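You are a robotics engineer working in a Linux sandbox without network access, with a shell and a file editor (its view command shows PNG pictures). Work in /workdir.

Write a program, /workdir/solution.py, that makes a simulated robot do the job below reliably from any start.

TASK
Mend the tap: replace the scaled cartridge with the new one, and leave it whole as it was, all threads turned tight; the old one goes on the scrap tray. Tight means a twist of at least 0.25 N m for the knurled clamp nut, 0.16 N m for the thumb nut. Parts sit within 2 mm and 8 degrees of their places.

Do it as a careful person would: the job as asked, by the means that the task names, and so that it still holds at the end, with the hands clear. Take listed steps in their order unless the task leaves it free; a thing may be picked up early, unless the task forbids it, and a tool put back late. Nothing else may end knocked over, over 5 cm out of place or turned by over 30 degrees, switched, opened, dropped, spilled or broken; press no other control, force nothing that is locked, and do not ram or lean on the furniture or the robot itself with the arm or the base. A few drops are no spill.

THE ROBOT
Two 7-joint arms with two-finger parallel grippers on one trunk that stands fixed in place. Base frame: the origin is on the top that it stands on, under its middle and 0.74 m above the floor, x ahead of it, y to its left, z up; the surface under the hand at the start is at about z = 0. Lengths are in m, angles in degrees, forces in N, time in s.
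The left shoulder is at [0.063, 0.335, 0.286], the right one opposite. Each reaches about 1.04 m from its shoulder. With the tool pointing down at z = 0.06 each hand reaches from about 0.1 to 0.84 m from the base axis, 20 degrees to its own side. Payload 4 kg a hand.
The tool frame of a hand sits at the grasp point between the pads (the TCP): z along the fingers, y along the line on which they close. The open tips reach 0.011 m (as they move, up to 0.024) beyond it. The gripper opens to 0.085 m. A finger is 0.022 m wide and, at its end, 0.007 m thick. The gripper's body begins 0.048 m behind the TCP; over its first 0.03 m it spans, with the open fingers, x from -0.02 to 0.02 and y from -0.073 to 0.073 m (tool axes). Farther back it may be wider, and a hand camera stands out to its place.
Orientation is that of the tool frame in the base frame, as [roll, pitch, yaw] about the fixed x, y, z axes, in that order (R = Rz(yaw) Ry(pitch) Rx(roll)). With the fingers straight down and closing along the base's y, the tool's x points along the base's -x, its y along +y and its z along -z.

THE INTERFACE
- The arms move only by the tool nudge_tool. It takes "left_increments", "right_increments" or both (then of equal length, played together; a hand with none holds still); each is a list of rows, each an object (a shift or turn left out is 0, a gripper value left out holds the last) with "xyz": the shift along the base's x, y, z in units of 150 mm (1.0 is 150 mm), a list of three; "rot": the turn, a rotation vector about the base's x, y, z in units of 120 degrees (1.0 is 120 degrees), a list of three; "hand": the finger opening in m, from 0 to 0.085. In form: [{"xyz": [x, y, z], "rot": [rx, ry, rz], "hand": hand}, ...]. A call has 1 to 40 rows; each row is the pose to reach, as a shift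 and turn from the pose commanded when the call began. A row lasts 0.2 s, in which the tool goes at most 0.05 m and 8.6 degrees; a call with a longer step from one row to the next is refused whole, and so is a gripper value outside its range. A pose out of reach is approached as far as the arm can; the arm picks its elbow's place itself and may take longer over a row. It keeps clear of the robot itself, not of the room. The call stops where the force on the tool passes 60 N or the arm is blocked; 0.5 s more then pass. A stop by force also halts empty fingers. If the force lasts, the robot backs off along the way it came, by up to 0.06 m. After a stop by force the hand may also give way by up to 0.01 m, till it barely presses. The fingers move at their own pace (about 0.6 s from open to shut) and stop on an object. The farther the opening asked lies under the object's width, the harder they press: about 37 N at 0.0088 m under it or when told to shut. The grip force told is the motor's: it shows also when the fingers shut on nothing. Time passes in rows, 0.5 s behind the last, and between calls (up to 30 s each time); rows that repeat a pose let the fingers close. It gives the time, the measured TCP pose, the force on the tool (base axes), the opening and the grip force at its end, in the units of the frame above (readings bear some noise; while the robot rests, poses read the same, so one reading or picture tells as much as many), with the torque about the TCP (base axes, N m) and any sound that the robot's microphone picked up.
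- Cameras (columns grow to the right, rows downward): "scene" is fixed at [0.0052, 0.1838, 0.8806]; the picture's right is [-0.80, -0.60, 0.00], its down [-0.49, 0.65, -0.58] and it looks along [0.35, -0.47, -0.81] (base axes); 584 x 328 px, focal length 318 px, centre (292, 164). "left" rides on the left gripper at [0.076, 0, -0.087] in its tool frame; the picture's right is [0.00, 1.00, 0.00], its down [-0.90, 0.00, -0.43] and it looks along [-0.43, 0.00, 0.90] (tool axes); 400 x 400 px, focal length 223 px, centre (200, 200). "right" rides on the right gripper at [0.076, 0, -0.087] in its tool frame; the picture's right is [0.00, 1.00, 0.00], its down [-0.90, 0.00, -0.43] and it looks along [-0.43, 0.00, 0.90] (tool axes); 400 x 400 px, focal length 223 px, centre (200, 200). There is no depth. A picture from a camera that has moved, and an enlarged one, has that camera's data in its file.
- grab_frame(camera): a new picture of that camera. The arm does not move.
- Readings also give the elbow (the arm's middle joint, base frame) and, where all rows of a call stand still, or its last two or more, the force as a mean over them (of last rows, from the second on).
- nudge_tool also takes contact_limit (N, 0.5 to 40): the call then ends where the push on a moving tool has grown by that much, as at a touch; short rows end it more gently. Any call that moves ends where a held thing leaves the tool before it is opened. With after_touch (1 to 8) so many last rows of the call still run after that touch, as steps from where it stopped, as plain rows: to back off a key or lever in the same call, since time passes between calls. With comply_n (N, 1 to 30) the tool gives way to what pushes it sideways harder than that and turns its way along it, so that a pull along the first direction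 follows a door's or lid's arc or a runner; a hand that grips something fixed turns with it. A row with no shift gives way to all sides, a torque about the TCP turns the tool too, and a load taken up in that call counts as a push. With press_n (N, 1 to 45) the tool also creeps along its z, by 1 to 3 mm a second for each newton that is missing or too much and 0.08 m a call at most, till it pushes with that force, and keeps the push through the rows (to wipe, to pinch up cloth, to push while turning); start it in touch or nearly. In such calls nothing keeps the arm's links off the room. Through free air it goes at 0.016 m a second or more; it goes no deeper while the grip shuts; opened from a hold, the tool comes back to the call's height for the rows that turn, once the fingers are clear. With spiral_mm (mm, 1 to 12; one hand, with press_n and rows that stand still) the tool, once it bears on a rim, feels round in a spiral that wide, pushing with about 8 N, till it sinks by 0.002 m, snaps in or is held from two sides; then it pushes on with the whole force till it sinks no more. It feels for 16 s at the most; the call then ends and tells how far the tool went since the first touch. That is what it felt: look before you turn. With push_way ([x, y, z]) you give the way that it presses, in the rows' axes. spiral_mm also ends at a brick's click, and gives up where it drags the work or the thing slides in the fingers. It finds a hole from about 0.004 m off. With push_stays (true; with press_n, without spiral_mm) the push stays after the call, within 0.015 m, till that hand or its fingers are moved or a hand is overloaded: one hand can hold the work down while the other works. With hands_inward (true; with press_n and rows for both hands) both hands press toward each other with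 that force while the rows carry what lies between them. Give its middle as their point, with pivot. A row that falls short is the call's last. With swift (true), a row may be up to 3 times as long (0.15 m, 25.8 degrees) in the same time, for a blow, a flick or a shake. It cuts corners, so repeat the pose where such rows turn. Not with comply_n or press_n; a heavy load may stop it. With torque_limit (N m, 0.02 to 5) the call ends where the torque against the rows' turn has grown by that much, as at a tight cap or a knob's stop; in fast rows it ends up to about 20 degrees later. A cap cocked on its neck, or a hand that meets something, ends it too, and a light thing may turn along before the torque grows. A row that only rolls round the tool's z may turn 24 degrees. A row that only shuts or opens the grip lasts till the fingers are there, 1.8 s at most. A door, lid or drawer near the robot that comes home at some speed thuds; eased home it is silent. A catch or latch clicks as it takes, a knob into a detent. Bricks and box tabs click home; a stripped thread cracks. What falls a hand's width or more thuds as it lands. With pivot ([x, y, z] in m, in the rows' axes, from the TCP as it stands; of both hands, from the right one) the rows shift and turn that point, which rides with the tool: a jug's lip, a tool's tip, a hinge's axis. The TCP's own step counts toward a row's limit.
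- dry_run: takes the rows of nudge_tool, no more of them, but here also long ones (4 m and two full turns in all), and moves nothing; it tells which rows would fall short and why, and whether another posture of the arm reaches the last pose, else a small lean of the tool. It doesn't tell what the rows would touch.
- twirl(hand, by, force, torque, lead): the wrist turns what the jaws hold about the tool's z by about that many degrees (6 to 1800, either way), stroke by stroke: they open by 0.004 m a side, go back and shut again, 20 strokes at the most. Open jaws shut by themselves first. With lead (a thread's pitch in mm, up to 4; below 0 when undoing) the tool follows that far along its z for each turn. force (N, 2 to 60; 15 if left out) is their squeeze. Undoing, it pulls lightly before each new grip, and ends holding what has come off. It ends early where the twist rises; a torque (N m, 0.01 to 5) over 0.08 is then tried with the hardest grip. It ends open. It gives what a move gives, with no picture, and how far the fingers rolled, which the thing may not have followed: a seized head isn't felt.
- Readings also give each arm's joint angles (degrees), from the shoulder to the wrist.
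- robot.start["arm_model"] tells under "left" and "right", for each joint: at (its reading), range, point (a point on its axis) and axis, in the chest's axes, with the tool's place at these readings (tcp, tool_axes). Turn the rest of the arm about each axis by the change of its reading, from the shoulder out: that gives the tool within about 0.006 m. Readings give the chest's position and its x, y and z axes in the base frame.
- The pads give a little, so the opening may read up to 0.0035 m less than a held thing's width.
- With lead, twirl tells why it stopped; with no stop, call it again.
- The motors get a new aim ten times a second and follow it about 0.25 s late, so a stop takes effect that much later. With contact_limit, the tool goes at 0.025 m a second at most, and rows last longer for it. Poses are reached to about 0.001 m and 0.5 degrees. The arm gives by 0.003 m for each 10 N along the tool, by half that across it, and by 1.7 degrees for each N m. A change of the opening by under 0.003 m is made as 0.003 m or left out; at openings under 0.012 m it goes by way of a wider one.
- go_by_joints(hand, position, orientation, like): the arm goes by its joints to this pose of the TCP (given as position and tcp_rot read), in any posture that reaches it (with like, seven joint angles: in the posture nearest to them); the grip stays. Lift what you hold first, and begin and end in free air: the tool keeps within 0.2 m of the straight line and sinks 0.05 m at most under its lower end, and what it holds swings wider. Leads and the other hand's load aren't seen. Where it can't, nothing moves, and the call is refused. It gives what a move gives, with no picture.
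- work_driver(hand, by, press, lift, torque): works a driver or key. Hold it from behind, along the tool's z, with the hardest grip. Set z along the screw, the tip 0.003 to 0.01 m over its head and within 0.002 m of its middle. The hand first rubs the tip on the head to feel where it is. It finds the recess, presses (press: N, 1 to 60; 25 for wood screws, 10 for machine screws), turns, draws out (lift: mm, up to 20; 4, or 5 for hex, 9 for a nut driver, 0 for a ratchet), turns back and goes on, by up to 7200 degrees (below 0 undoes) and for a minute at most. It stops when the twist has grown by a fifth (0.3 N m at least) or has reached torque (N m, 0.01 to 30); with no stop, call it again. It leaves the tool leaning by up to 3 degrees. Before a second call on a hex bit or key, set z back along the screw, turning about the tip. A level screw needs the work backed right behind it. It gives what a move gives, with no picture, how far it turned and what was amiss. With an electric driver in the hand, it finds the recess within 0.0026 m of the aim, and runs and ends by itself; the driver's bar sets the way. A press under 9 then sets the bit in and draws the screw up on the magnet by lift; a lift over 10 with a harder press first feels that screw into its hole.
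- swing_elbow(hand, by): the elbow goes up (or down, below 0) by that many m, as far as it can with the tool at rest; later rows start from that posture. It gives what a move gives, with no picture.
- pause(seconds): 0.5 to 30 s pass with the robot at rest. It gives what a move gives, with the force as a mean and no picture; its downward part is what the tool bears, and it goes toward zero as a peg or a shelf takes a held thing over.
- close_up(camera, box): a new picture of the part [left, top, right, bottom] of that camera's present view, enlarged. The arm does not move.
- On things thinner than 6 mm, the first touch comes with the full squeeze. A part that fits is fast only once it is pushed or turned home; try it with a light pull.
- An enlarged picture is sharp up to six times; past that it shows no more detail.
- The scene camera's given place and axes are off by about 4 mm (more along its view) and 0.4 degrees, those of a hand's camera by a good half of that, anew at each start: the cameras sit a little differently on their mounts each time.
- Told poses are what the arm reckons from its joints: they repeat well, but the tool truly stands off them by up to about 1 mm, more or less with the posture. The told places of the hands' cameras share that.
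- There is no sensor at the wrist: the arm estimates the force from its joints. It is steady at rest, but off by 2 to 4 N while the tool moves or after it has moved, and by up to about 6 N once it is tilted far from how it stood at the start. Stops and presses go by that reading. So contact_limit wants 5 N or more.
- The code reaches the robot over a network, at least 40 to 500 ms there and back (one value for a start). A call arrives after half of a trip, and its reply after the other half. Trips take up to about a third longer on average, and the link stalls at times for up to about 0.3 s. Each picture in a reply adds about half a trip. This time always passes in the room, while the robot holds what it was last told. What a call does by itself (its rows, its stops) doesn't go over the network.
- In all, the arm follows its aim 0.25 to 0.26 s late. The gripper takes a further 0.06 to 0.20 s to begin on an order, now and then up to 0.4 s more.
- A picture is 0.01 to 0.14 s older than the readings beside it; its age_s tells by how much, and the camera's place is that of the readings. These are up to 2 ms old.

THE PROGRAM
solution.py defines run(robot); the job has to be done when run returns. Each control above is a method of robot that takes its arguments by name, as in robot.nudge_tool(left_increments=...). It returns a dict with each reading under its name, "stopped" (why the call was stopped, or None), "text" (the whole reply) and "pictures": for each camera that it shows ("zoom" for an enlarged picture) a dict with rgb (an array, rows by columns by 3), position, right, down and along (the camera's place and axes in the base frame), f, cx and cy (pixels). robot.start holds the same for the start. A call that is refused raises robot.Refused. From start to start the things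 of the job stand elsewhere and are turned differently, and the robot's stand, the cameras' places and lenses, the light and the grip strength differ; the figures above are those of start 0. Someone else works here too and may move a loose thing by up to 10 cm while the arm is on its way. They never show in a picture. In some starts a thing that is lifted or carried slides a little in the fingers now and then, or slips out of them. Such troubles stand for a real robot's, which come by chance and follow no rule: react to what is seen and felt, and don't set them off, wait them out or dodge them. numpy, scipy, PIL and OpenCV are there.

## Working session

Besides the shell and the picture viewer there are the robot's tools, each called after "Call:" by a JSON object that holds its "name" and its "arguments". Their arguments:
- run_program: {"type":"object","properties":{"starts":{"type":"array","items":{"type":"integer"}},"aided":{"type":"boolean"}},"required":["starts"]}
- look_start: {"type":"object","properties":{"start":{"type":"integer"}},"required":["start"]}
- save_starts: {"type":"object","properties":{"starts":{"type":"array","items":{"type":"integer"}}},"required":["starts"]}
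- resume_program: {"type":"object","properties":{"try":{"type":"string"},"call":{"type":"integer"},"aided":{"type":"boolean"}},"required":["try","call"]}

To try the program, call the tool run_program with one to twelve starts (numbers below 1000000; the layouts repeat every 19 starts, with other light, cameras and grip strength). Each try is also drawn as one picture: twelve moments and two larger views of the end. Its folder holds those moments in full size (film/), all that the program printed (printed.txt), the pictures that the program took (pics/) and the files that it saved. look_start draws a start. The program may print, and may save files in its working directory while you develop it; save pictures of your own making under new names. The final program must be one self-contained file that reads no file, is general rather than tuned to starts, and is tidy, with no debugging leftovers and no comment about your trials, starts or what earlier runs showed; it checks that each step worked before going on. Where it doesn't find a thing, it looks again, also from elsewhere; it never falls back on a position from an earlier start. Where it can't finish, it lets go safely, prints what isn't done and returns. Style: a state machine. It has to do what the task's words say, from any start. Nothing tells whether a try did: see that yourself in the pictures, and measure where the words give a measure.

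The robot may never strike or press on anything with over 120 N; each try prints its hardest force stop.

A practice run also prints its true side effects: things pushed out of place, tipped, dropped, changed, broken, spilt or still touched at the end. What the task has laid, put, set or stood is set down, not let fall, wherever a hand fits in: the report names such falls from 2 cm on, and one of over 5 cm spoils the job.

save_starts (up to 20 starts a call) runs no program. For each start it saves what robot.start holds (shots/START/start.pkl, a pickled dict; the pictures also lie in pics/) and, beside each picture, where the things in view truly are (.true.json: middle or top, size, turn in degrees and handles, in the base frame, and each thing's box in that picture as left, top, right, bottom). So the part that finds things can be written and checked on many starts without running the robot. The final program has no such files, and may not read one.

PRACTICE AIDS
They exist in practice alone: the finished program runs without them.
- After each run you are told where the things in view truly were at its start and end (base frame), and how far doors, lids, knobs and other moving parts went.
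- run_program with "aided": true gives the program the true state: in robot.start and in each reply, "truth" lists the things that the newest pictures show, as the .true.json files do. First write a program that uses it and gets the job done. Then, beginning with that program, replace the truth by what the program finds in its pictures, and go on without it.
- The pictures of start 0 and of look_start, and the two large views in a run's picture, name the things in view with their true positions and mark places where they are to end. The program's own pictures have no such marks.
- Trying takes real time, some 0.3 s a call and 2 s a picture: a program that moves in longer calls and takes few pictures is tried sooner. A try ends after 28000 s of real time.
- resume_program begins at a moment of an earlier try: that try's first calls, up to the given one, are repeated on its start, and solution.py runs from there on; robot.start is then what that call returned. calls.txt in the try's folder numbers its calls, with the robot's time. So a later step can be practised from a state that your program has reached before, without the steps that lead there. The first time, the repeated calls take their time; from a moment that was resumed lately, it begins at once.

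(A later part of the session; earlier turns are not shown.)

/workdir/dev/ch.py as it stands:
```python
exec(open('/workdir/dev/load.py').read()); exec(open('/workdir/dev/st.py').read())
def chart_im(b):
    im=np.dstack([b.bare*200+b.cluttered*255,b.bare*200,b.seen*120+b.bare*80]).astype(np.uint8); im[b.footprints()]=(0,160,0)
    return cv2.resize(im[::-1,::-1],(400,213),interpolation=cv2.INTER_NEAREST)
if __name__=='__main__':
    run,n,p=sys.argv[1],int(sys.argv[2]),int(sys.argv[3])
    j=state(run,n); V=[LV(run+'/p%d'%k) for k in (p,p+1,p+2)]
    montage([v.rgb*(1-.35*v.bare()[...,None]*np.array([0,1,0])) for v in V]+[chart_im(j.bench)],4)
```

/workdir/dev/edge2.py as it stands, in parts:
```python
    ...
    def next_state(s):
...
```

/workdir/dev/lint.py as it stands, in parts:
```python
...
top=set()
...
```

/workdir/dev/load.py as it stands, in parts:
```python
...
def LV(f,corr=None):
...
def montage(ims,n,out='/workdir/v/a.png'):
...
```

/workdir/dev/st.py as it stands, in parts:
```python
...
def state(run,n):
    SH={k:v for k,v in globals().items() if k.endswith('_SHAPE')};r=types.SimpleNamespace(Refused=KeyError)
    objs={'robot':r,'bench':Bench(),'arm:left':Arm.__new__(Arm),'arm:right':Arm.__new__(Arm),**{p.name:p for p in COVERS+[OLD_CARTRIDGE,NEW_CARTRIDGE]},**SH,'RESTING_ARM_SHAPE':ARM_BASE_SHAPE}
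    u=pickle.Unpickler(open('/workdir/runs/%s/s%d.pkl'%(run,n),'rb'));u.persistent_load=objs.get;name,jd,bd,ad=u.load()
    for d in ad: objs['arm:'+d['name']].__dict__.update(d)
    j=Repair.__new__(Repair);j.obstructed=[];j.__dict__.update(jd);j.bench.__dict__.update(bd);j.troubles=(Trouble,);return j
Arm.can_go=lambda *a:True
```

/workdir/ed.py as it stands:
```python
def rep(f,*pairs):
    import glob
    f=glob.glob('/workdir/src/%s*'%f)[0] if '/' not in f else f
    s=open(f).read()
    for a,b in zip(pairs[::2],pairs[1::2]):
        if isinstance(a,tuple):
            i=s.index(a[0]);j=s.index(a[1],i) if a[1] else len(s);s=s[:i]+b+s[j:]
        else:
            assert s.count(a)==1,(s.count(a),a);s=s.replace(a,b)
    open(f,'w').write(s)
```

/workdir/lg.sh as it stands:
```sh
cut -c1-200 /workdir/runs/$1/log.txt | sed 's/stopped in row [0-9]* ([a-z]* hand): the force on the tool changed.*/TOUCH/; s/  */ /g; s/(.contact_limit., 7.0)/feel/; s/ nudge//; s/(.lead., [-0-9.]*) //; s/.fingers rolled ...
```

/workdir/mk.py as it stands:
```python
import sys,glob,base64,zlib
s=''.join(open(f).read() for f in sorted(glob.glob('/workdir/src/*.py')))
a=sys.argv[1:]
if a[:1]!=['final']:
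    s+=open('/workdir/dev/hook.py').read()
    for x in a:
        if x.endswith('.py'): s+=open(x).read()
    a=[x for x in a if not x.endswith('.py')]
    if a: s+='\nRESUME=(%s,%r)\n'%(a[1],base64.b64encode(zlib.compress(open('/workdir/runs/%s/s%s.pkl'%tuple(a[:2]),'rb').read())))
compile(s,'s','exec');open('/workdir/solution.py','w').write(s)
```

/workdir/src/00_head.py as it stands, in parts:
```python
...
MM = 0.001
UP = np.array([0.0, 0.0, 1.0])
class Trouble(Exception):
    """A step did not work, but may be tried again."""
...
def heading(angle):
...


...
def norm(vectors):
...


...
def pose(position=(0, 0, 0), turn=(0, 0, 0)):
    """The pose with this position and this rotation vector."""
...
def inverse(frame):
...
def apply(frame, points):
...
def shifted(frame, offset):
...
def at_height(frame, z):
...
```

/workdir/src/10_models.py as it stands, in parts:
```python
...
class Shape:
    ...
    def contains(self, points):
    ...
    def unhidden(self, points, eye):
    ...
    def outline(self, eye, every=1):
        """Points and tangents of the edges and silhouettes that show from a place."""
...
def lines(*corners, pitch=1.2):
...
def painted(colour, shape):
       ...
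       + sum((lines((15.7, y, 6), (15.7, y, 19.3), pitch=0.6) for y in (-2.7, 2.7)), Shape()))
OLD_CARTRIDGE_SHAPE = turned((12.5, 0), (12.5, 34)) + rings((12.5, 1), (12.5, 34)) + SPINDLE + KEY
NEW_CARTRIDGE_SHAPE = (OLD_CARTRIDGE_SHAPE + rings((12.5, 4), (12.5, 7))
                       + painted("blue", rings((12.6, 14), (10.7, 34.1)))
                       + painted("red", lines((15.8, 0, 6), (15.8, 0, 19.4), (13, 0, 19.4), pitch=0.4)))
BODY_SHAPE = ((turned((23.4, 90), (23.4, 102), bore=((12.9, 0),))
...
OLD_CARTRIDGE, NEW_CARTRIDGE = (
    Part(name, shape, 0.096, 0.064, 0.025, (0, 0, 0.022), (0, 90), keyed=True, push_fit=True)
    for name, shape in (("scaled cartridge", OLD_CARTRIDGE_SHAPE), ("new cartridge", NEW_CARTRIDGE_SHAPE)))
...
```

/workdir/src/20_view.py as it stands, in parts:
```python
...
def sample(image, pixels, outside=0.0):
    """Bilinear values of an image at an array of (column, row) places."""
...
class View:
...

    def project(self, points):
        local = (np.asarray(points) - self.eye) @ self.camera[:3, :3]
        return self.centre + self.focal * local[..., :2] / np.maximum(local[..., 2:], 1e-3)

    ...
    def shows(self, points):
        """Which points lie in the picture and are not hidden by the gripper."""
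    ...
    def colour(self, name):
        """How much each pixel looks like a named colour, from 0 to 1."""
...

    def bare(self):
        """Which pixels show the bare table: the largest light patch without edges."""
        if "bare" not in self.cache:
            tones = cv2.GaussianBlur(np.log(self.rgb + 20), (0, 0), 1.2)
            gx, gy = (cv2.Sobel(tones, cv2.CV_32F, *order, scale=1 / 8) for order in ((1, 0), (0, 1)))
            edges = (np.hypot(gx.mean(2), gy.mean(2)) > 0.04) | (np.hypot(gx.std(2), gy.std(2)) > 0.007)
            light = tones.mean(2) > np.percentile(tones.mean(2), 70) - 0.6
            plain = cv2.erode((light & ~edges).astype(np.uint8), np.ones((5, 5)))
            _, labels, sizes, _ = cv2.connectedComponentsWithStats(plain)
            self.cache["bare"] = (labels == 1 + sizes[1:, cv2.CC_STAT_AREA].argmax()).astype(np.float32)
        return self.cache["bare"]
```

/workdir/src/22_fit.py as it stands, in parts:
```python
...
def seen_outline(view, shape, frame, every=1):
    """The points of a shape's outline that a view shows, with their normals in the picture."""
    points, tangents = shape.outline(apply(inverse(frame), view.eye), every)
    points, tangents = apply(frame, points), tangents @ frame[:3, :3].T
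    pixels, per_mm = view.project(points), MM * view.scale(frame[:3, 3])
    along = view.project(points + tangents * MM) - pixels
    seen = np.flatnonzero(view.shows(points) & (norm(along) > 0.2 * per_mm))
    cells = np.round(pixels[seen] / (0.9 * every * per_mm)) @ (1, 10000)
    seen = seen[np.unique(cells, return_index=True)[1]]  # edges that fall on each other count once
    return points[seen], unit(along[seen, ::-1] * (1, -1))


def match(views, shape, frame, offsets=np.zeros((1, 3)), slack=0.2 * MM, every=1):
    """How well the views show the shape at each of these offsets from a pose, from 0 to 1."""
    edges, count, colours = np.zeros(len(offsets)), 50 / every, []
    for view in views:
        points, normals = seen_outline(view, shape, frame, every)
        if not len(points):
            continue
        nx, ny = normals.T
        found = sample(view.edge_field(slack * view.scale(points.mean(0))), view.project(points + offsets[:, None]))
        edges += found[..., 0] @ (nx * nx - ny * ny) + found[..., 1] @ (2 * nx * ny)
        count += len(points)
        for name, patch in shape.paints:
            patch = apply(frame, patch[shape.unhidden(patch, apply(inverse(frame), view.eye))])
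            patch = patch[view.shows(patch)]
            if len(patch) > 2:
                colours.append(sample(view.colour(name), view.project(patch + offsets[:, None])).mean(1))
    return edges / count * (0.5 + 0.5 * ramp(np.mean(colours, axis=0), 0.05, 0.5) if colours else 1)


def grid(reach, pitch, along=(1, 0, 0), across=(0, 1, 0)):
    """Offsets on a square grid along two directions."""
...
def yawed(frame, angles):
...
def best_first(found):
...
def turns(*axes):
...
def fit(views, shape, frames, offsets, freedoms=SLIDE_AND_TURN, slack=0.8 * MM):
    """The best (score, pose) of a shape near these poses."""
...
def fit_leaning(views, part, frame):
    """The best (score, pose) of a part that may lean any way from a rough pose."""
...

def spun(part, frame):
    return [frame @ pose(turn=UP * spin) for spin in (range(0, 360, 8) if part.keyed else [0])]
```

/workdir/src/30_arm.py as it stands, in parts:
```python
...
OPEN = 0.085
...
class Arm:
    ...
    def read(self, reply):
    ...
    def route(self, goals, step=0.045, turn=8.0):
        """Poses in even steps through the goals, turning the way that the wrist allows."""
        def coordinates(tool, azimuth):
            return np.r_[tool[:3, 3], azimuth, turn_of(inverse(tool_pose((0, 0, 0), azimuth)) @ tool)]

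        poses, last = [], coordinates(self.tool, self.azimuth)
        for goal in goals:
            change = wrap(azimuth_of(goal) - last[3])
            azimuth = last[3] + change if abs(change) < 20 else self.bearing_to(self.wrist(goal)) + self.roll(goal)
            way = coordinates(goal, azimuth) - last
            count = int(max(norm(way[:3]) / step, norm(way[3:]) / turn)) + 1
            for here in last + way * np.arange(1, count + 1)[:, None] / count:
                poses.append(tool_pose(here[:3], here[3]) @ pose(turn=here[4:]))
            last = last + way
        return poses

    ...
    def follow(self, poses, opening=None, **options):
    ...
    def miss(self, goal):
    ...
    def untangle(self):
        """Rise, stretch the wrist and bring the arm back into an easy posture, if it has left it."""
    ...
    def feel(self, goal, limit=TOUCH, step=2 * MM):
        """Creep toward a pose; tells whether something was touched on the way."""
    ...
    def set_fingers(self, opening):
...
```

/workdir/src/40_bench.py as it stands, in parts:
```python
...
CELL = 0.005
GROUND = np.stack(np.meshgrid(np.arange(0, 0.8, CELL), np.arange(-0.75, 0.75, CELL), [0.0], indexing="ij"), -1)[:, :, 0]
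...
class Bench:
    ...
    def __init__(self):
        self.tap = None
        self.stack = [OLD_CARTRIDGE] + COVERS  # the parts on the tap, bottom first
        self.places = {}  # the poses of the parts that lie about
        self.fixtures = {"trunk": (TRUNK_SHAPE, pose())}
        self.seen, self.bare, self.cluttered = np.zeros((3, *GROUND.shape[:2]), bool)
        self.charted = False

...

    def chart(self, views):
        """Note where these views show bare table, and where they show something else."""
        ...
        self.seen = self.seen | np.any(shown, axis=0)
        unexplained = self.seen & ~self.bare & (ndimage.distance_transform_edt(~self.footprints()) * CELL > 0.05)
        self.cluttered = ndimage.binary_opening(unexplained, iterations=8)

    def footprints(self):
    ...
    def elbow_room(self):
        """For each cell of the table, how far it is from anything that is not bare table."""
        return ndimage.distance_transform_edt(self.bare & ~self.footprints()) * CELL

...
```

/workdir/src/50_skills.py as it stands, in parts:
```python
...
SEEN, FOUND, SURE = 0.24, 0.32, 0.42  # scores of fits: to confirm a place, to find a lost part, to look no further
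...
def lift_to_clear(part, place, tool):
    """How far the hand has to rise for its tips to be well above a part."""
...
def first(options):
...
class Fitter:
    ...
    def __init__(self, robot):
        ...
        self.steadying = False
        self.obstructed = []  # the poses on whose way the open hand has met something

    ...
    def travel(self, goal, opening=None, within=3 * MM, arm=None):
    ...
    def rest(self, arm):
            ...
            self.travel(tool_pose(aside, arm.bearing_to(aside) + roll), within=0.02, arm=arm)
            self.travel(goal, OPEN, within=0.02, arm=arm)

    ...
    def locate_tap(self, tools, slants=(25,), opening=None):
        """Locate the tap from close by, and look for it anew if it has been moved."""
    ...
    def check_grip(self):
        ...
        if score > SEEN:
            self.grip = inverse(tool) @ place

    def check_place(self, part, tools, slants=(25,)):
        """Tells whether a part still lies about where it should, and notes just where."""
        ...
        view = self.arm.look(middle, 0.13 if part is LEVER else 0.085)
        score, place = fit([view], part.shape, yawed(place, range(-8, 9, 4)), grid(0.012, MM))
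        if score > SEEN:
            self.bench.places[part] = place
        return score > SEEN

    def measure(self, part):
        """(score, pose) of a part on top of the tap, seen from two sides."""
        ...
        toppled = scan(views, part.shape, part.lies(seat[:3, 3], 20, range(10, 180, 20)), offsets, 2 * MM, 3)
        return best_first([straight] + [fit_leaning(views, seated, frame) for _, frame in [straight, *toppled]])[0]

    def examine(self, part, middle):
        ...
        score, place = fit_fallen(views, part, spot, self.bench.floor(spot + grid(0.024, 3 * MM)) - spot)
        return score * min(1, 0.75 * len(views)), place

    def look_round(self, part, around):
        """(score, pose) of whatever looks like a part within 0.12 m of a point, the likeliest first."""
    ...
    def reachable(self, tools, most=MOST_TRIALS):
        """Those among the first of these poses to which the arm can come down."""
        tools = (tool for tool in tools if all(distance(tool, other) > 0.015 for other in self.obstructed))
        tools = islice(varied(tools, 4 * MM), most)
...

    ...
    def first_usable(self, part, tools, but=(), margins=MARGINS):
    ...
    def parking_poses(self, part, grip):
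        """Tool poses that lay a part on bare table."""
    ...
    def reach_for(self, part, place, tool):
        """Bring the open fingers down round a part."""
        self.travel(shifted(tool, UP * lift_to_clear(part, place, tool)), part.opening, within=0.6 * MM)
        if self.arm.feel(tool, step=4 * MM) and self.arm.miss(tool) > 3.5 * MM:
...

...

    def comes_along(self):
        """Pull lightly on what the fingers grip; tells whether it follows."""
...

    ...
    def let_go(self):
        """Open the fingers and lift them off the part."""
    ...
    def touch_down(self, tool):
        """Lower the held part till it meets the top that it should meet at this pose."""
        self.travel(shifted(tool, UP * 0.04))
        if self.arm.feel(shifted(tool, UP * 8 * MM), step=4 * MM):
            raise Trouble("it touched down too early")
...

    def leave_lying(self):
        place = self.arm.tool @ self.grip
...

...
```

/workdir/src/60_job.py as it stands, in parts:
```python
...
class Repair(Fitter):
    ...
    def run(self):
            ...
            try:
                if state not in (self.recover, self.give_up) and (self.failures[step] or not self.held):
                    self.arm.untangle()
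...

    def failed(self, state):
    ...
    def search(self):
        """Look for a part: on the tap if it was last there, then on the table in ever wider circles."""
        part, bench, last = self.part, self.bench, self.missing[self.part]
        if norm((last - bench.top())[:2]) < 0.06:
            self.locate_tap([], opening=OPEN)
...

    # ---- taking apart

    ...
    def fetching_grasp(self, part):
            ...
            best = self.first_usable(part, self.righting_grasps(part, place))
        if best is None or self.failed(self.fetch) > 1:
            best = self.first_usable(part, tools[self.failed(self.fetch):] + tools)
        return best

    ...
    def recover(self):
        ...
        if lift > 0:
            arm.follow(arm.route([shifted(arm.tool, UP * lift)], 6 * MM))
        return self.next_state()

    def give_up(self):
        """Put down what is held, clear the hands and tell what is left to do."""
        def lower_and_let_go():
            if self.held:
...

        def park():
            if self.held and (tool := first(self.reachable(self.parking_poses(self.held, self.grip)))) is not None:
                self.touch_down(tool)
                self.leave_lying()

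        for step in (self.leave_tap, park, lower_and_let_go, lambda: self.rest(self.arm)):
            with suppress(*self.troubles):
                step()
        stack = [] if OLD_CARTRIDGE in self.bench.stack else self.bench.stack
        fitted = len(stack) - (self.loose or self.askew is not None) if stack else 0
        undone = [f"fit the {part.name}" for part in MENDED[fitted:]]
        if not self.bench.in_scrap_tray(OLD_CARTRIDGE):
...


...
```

```bash
cd /workdir && python - <<'E'
from ed import rep
rep('20',('    def bare(self):',None),'''    def plain_patches(self):
        """The light patches without edges, numbered from 1; all other pixels are 0."""
        tones = cv2.GaussianBlur(np.log(self.rgb + 20), (0, 0), 1.2)
        gx, gy = (cv2.Sobel(tones, cv2.CV_32F, *order, scale=1 / 8) for order in ((1, 0), (0, 1)))
        edges = (np.hypot(gx.mean(2), gy.mean(2)) > 0.04) | (np.hypot(gx.std(2), gy.std(2)) > 0.007)
        light = tones.mean(2) > np.percentile(tones.mean(2), 70) - 0.6
        return cv2.connectedComponents(cv2.erode((light & ~edges).astype(np.uint8), np.ones((5, 5))))[1]


''')
rep('40',('    def chart(self, views):','        unexplained ='),'''    def shown(self, view):
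        """Which cells of the table a view shows past the gripper and the leaflet."""
        shown = view.shows(GROUND)
        if "leaflet" in self.fixtures:
            shape, frame = self.fixtures["leaflet"]
            for share in np.arange(0, 0.6, 0.03):
                shown &= ~shape.contains(apply(inverse(frame), GROUND + share * (view.eye - GROUND)))
        return shown

    def chart(self, views):
        """Note where these views show bare table, the plain patch round the tap, and where they show something else."""
        seen, bare = np.zeros((2, *GROUND.shape[:2]), bool)
        round_tap = (norm(GROUND - self.tap[:3, 3]) < 0.17) & ~self.footprints()
        for view in sorted(views, key=lambda view: norm(view.eye - self.top())):
            shown = self.shown(view)
            columns, rows = view.project(GROUND[shown]).round().astype(int).T
            patches = view.plain_patches()[rows, columns]
            votes = np.bincount(patches[(round_tap | bare)[shown]], minlength=2)[1:]
            if votes.max() * CELL ** 2 > 0.004:
                seen |= shown
                bare[shown] |= patches == 1 + votes.argmax()
        self.bare, self.seen = np.where(seen, bare, self.bare), self.seen | seen
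''',
'''        self.seen, self.bare, self.cluttered = np.zeros((3, *GROUND.shape[:2]), bool)''',
'''        self.seen, self.bare, self.cluttered, self.uneven = np.zeros((4, *GROUND.shape[:2]), bool)''',
'self.bare & ~self.footprints()) * CELL','self.bare & ~self.uneven & ~self.footprints()) * CELL')
rep('50',('''        if self.arm.feel(shifted(tool, UP * 8 * MM), step=4 * MM):''','''    def leave_lying'''),'''        early = self.arm.feel(shifted(tool, UP * 8 * MM), step=4 * MM)
        if early or not self.arm.feel(shifted(tool, -UP * 0.012), step=1.5 * MM):
            self.bench.uneven |= norm((GROUND - tool[:3, 3])[..., :2]) < 0.05
            raise Trouble("it touched down too early" if early else "it did not touch down")

''',
'''        self.obstructed = []  # the poses on whose way the open hand has met something''','''        self.vain_grasps = []  # those that have been tried since the fingers last closed on something''',
'for other in self.obstructed))','for other in self.vain_grasps))',
('''        self.travel(shifted(tool, UP * lift_to_clear(part, place, tool))''','''    def comes_along'''),'''        self.vain_grasps.append(tool)
        self.travel(shifted(tool, UP * lift_to_clear(part, place, tool)), part.opening, within=0.6 * MM)
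        if self.arm.feel(tool, step=4 * MM) and self.arm.miss(tool) > 3.5 * MM:
            raise Trouble("the hand met something on its way down")

    def close_on(self, part):
        self.arm.set_fingers(0.0)
        if abs(self.arm.opening - part.width) > 4 * MM:
            raise Trouble("the fingers did not close on it")
        self.arm.least_opening = part.width - 6 * MM
        self.vain_grasps = []

''',
'''        score, place = fit([view], part.shape, yawed(place, range(-8, 9, 4)), grid(0.012, MM))
        if score > SEEN:
            self.bench.places[part] = place''','''        score, place = fit([view], part.shape, yawed(place, range(-8, 9, 4)), grid(0.012, MM))
        if score > SEEN:
            self.bench.places[part] = turned_to_key([view], part, place)''',
'''            self.grip = inverse(tool) @ place

    def check_place''','''            self.grip = inverse(tool) @ place

    def check_place''',
'''        return score * min(1, 0.75 * len(views)), place''','''        return score * min(1, 0.75 * len(views)), turned_to_key(views, part, place)''',
'''        return best_first([straight] + [fit_leaning(views, seated, frame) for _, frame in [straight, *toppled]])[0]''',
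'''        leaning = [fit_leaning(views, seated, frame) for _, frame in [straight, *toppled]]
        return best_first([straight] + [each for each in leaning if norm((each[1] - seat)[:3, 3]) < 0.06])[0]''')
rep('22','''def spun(part, frame):''','''def turned_to_key(views, part, frame):
    """A part's pose; for the new cartridge, spun so that its square spindle fits and its key is where red shows."""
    def redness(candidate):
        total = 0.0
        for view in views:
            points = apply(candidate, KEY_FACE.points[part.shape.unhidden(KEY_FACE.points, view.eye_in(candidate))])
            total += (sample(view.colour("red"), view.project(points[view.shows(points)])) - 0.35).sum()
        return total

    if part is not NEW_CARTRIDGE:
        return frame
    frames = [frame @ pose(turn=UP * spin) for spin in range(-42, 43, 6)]
    frame = fit(views, part.shape, frames, grid(0, MM), turns(frame[:3, 2]), 0.4 * MM)[1]
    return max((frame @ pose(turn=UP * spin) for spin in (0, 90, -90, 180)), key=redness)


def spun(part, frame):''',
'shape.outline(apply(inverse(frame), view.eye), every)','shape.outline(view.eye_in(frame), every)',
'shape.unhidden(patch, apply(inverse(frame), view.eye))','shape.unhidden(patch, view.eye_in(frame))')
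rep('20','''    def project(self, points):''','''    def eye_in(self, frame):
        return apply(inverse(frame), self.eye)

    def project(self, points):''')
rep('10','''                       + painted("red", lines((15.8, 0, 6), (15.8, 0, 19.4), (13, 0, 19.4), pitch=0.4)))''','''                       + painted("red", KEY_FACE))''',
'''OLD_CARTRIDGE_SHAPE = turned''','''KEY_FACE = lines((15.8, 0, 6), (15.8, 0, 19.4), (13, 0, 19.4), pitch=0.4)
OLD_CARTRIDGE_SHAPE = turned''')
rep('30','norm(way[3:]) / turn)) + 1','(abs(way[3]) + norm(way[4:])) / turn)) + 1')
rep('60','''                if state not in (self.recover, self.give_up) and (self.failures[step] or not self.held):''','''                if state not in (self.recover, self.give_up) and not self.held:''',
'''            arm.follow(arm.route([shifted(arm.tool, UP * lift)], 6 * MM))
''','''            arm.follow(arm.route([shifted(arm.tool, UP * lift)], 6 * MM))
        arm.untangle()
''',
'''        if best is None or self.failed(self.fetch) > 1:
            best = self.first_usable(part, tools[self.failed(self.fetch):] + tools)
        return best''','''        return self.first_usable(part, tools) if best is None else best''',
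('''        if norm((last - bench.top())[:2]) < 0.06:''','''    # ---- taking apart'''),'''        on_tap = 0, None
        if norm((last - bench.top())[:2]) < 0.06:
            self.locate_tap([], opening=OPEN)
            on_tap = self.measure(part)
        attempt = self.failed(self.search)
        tiles = sorted(grid(0.6, 0.2) + 0.07 * attempt * heading(45), key=norm)
        spots = [spot for spot in last * (1, 1, 0) + np.array(tiles[:9 + 8 * attempt]) if spot[0] > -0.05]
        sightings = (sighting for spot in spots for sighting in self.look_round(part, spot))
        best = on_tap
        while best[0] < SURE and (sighting := first(sightings)):
            best = best_first([best, sighting])[0]
        if best[0] < max(FOUND - 0.03 * attempt, SEEN):
            bench.charted = False
            raise Trouble("it was not found")
        if best is on_tap:
            bench.stack.append(part)
            self.askew = best[1]
        else:
            bench.places[part] = best[1]
        del self.missing[part]
        return self.next_state()

''',
('''        def lower_and_let_go():''','''            with suppress(*self.troubles):'''),'''        def park():
            if self.held and (tool := first(self.reachable(self.parking_poses(self.held, self.grip)))) is not None:
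                self.touch_down(tool)
                self.leave_lying()

        def set_down_here():
            if self.held and self.arm.feel(at_height(self.arm.tool, 0), step=4 * MM):
                self.let_go()

        for step in (self.leave_tap, park, park, set_down_here, partial(self.rest, self.arm)):
''')
rep('50','''            self.travel(goal, OPEN, within=0.02, arm=arm)''','''            self.travel(goal, None if arm.least_opening else OPEN, within=0.02, arm=arm)''')
E
sed -i 's/j.obstructed=\[\]/j.vain_grasps=[]/' dev/st.py; python mk.py final; python dev/lint.py | tail -4; sh lg.sh 038_start38 | head -9 | cut -c1-100
cat > /tmp/c.py <<'E'
__name__='x';exec(open('/workdir/dev/ch.py').read())
import re,os,time
ims=[]
for run in sorted(glob.glob('/workdir/runs/04[26]_*')):
    L=open(run+'/log.txt').read(); run=os.path.basename(run)
    j=state(run,int(re.search(r'== #(\d+) t\d+ search',L)[1])); V=[LV(run+'/p%d'%n) for n in eval(re.search(r'find_tray hunt p(\[.*?\])',L)[1])]
    b=j.bench; old=b.bare.copy(); b.seen=b.seen&False; b.bare=b.bare&False; t=time.time(); b.chart(V)
    im=chart_im(b); im[cv2.resize((old&~b.bare&~b.footprints())[::-1,::-1].astype(np.uint8),(400,213),interpolation=0)>0]=(255,200,0)
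    cv2.putText(im,run[4:],(4,16),0,0.5,(255,255,0),1); ims.append(cv2.resize(im,(300,160),interpolation=cv2.INTER_AREA))
print(time.time()-t);montage(ims,5)
E
python /tmp/c.py
```

```text
Fitter unused []
Repair unused []
attrs set, unread set()
1990 lines; [171, 61, 0, 0]
== #314 t0 search new cartridge
 check_tap hunt p[1] 0.43 [ 309.2 -137.7 0.1] y-178.3 l0.0 0.1s
 check_tap fit p[2] 0.43 [ 309.8 -136. 0.1] y-178.3 l0.0 0.1s
 measure fit p[3, 4] 0.05 [ 305.4 -139.2 99.5] y-176.9 l2.0 0.8s
 fit_leaning fit p[3, 4] 0.10 [ 327. -129.6 91.6] y179.3 l33.2 0.8s
 fit_leaning fit p[3, 4] 0.51 [ 316.8 -134.9 128.7] y179.6 l93.0 0.8s
 fit_leaning fit p[3, 4] 0.51 [ 316.8 -134.9 128.7] y179.6 l93.0 0.8s
 fit_leaning fit p[3, 4] 0.51 [ 316.8 -134.9 128.7] y179.6 l93.0 0.8s
== #324 t604 take_off new cartridge
0.41952943801879883
```

View /workdir/v/a.png

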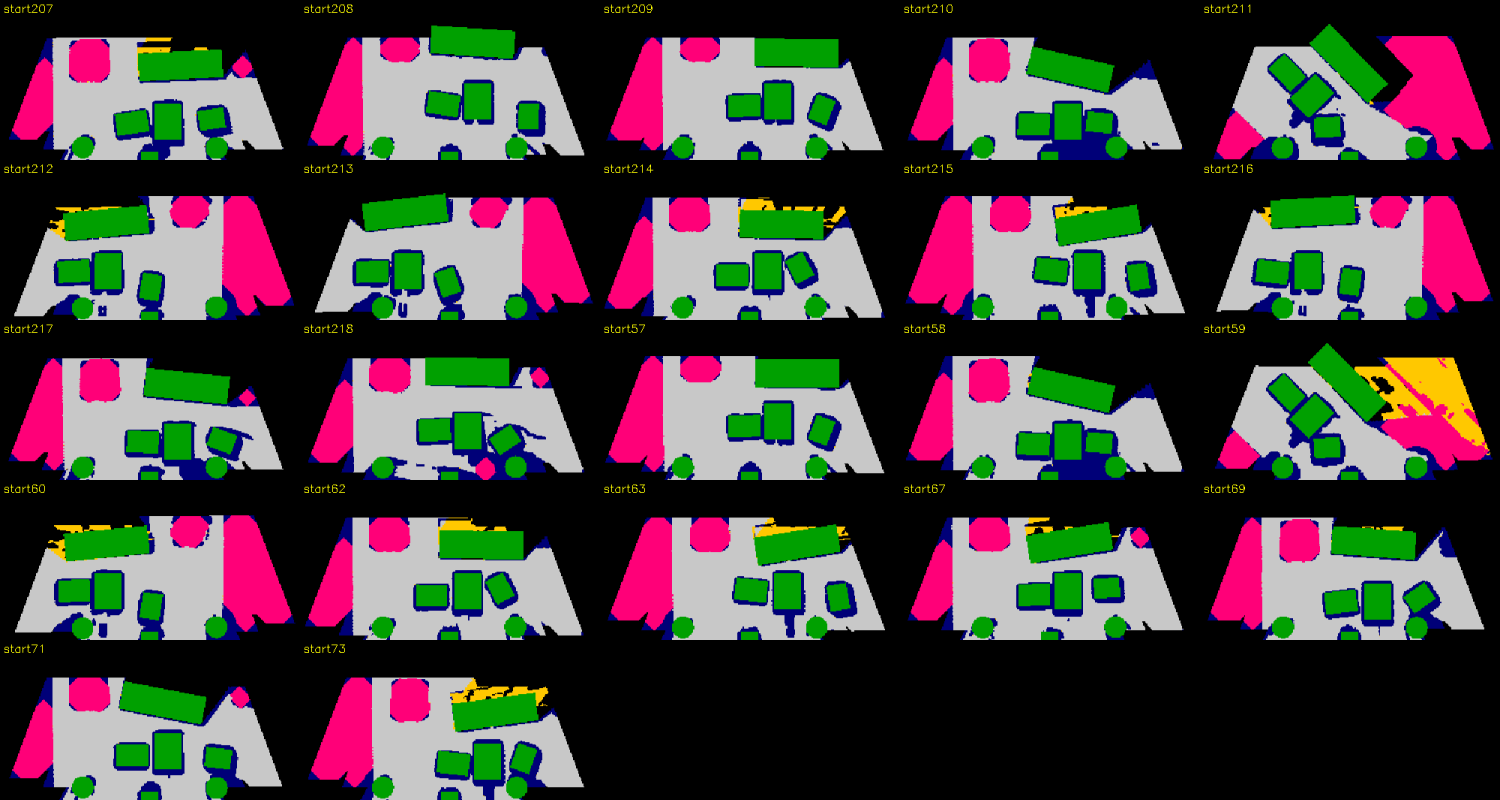

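```bash
cd /workdir && ls && wc -l src/*.py solution.py && cat dev/load.py | head -80 && cat dev/st.py
```

```text
cl.sh
dev
ed.py
lg.sh
mk.py
mont.py
pics
pv.py
runs
shots
solution.py
src
start0
tools_list.py
v
   107 src/00_head.py
   236 src/10_models.py
   132 src/20_view.py
   181 src/22_fit.py
    50 src/25_dots.py
   203 src/30_arm.py
   128 src/40_bench.py
   466 src/50_skills.py
   486 src/60_job.py
  1989 solution.py
  3978 total
import glob,pickle,sys,json
from PIL import Image
exec(compile(''.join(open(f).read() for f in sorted(glob.glob('/workdir/src/*.py'))),'src','exec'))
np.set_printoptions(precision=4,suppress=True,linewidth=200)
def LV(f,corr=None):
    d=pickle.load(open((glob.glob('/workdir/runs/'+f+'.pkl')+glob.glob('/workdir/runs/'+f.replace('/','*/')+'.pkl'))[0],'rb'))
    T=np.eye(4);T[:3,:3]=d['R'];T[:3,3]=d['p']
    v=View(d,d.get('corr',np.eye(4)) if corr is None else corr,T,d['w']);v.truth={t['name']:t for t in d.get('truth') or []};return v
def montage(ims,n,out='/workdir/v/a.png'):
    h=max(i.shape[0] for i in ims);w=max(i.shape[1] for i in ims)
    W=np.zeros((h*((len(ims)+n-1)//n),w*n,3),np.uint8)
    for k,i in enumerate(ims):
        if i.ndim==2: i=np.dstack([i]*3)
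        W[(k//n)*h:(k//n)*h+i.shape[0],(k%n)*w:(k%n)*w+i.shape[1]]=np.clip(i,0,255)
    Image.fromarray(W).save(out)
def overlay(v,shape,T,z=1.5,text=''):
    im=cv2.resize(v.rgb,None,fx=z,fy=z,interpolation=cv2.INTER_CUBIC).clip(0,255).astype(np.uint8)
    P,N=seen_outline(v,shape,T)
    for u in (v.project(P)+0.5)*z-0.5: cv2.circle(im,(int(round(u[0]*8)),int(round(u[1]*8))),7,(255,0,255),-1,cv2.LINE_AA,3)
    cv2.putText(im,text,(4,16),0,0.5,(0,0,0),3);cv2.putText(im,text,(4,16),0,0.5,(255,255,0),1)
    return im
def desc(T): return '%s yaw %.1f lean %.1f'%((T[:3,3]/MM).round(2),yaw_of(T),lean_of(T))
import io,types
def state(run,n):
    SH={k:v for k,v in globals().items() if k.endswith('_SHAPE')};r=types.SimpleNamespace(Refused=KeyError)
    objs={'robot':r,'bench':Bench(),'arm:left':Arm.__new__(Arm),'arm:right':Arm.__new__(Arm),**{p.name:p for p in COVERS+[OLD_CARTRIDGE,NEW_CARTRIDGE]},**SH,'RESTING_ARM_SHAPE':ARM_BASE_SHAPE}
    u=pickle.Unpickler(open('/workdir/runs/%s/s%d.pkl'%(run,n),'rb'));u.persistent_load=objs.get;name,jd,bd,ad=u.load()
    for d in ad: objs['arm:'+d['name']].__dict__.update(d)
    j=Repair.__new__(Repair);j.vain_grasps=[];j.__dict__.update(jd);j.bench.__dict__.update(bd);j.troubles=(Trouble,);return j
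Arm.can_go=lambda *a:True
```

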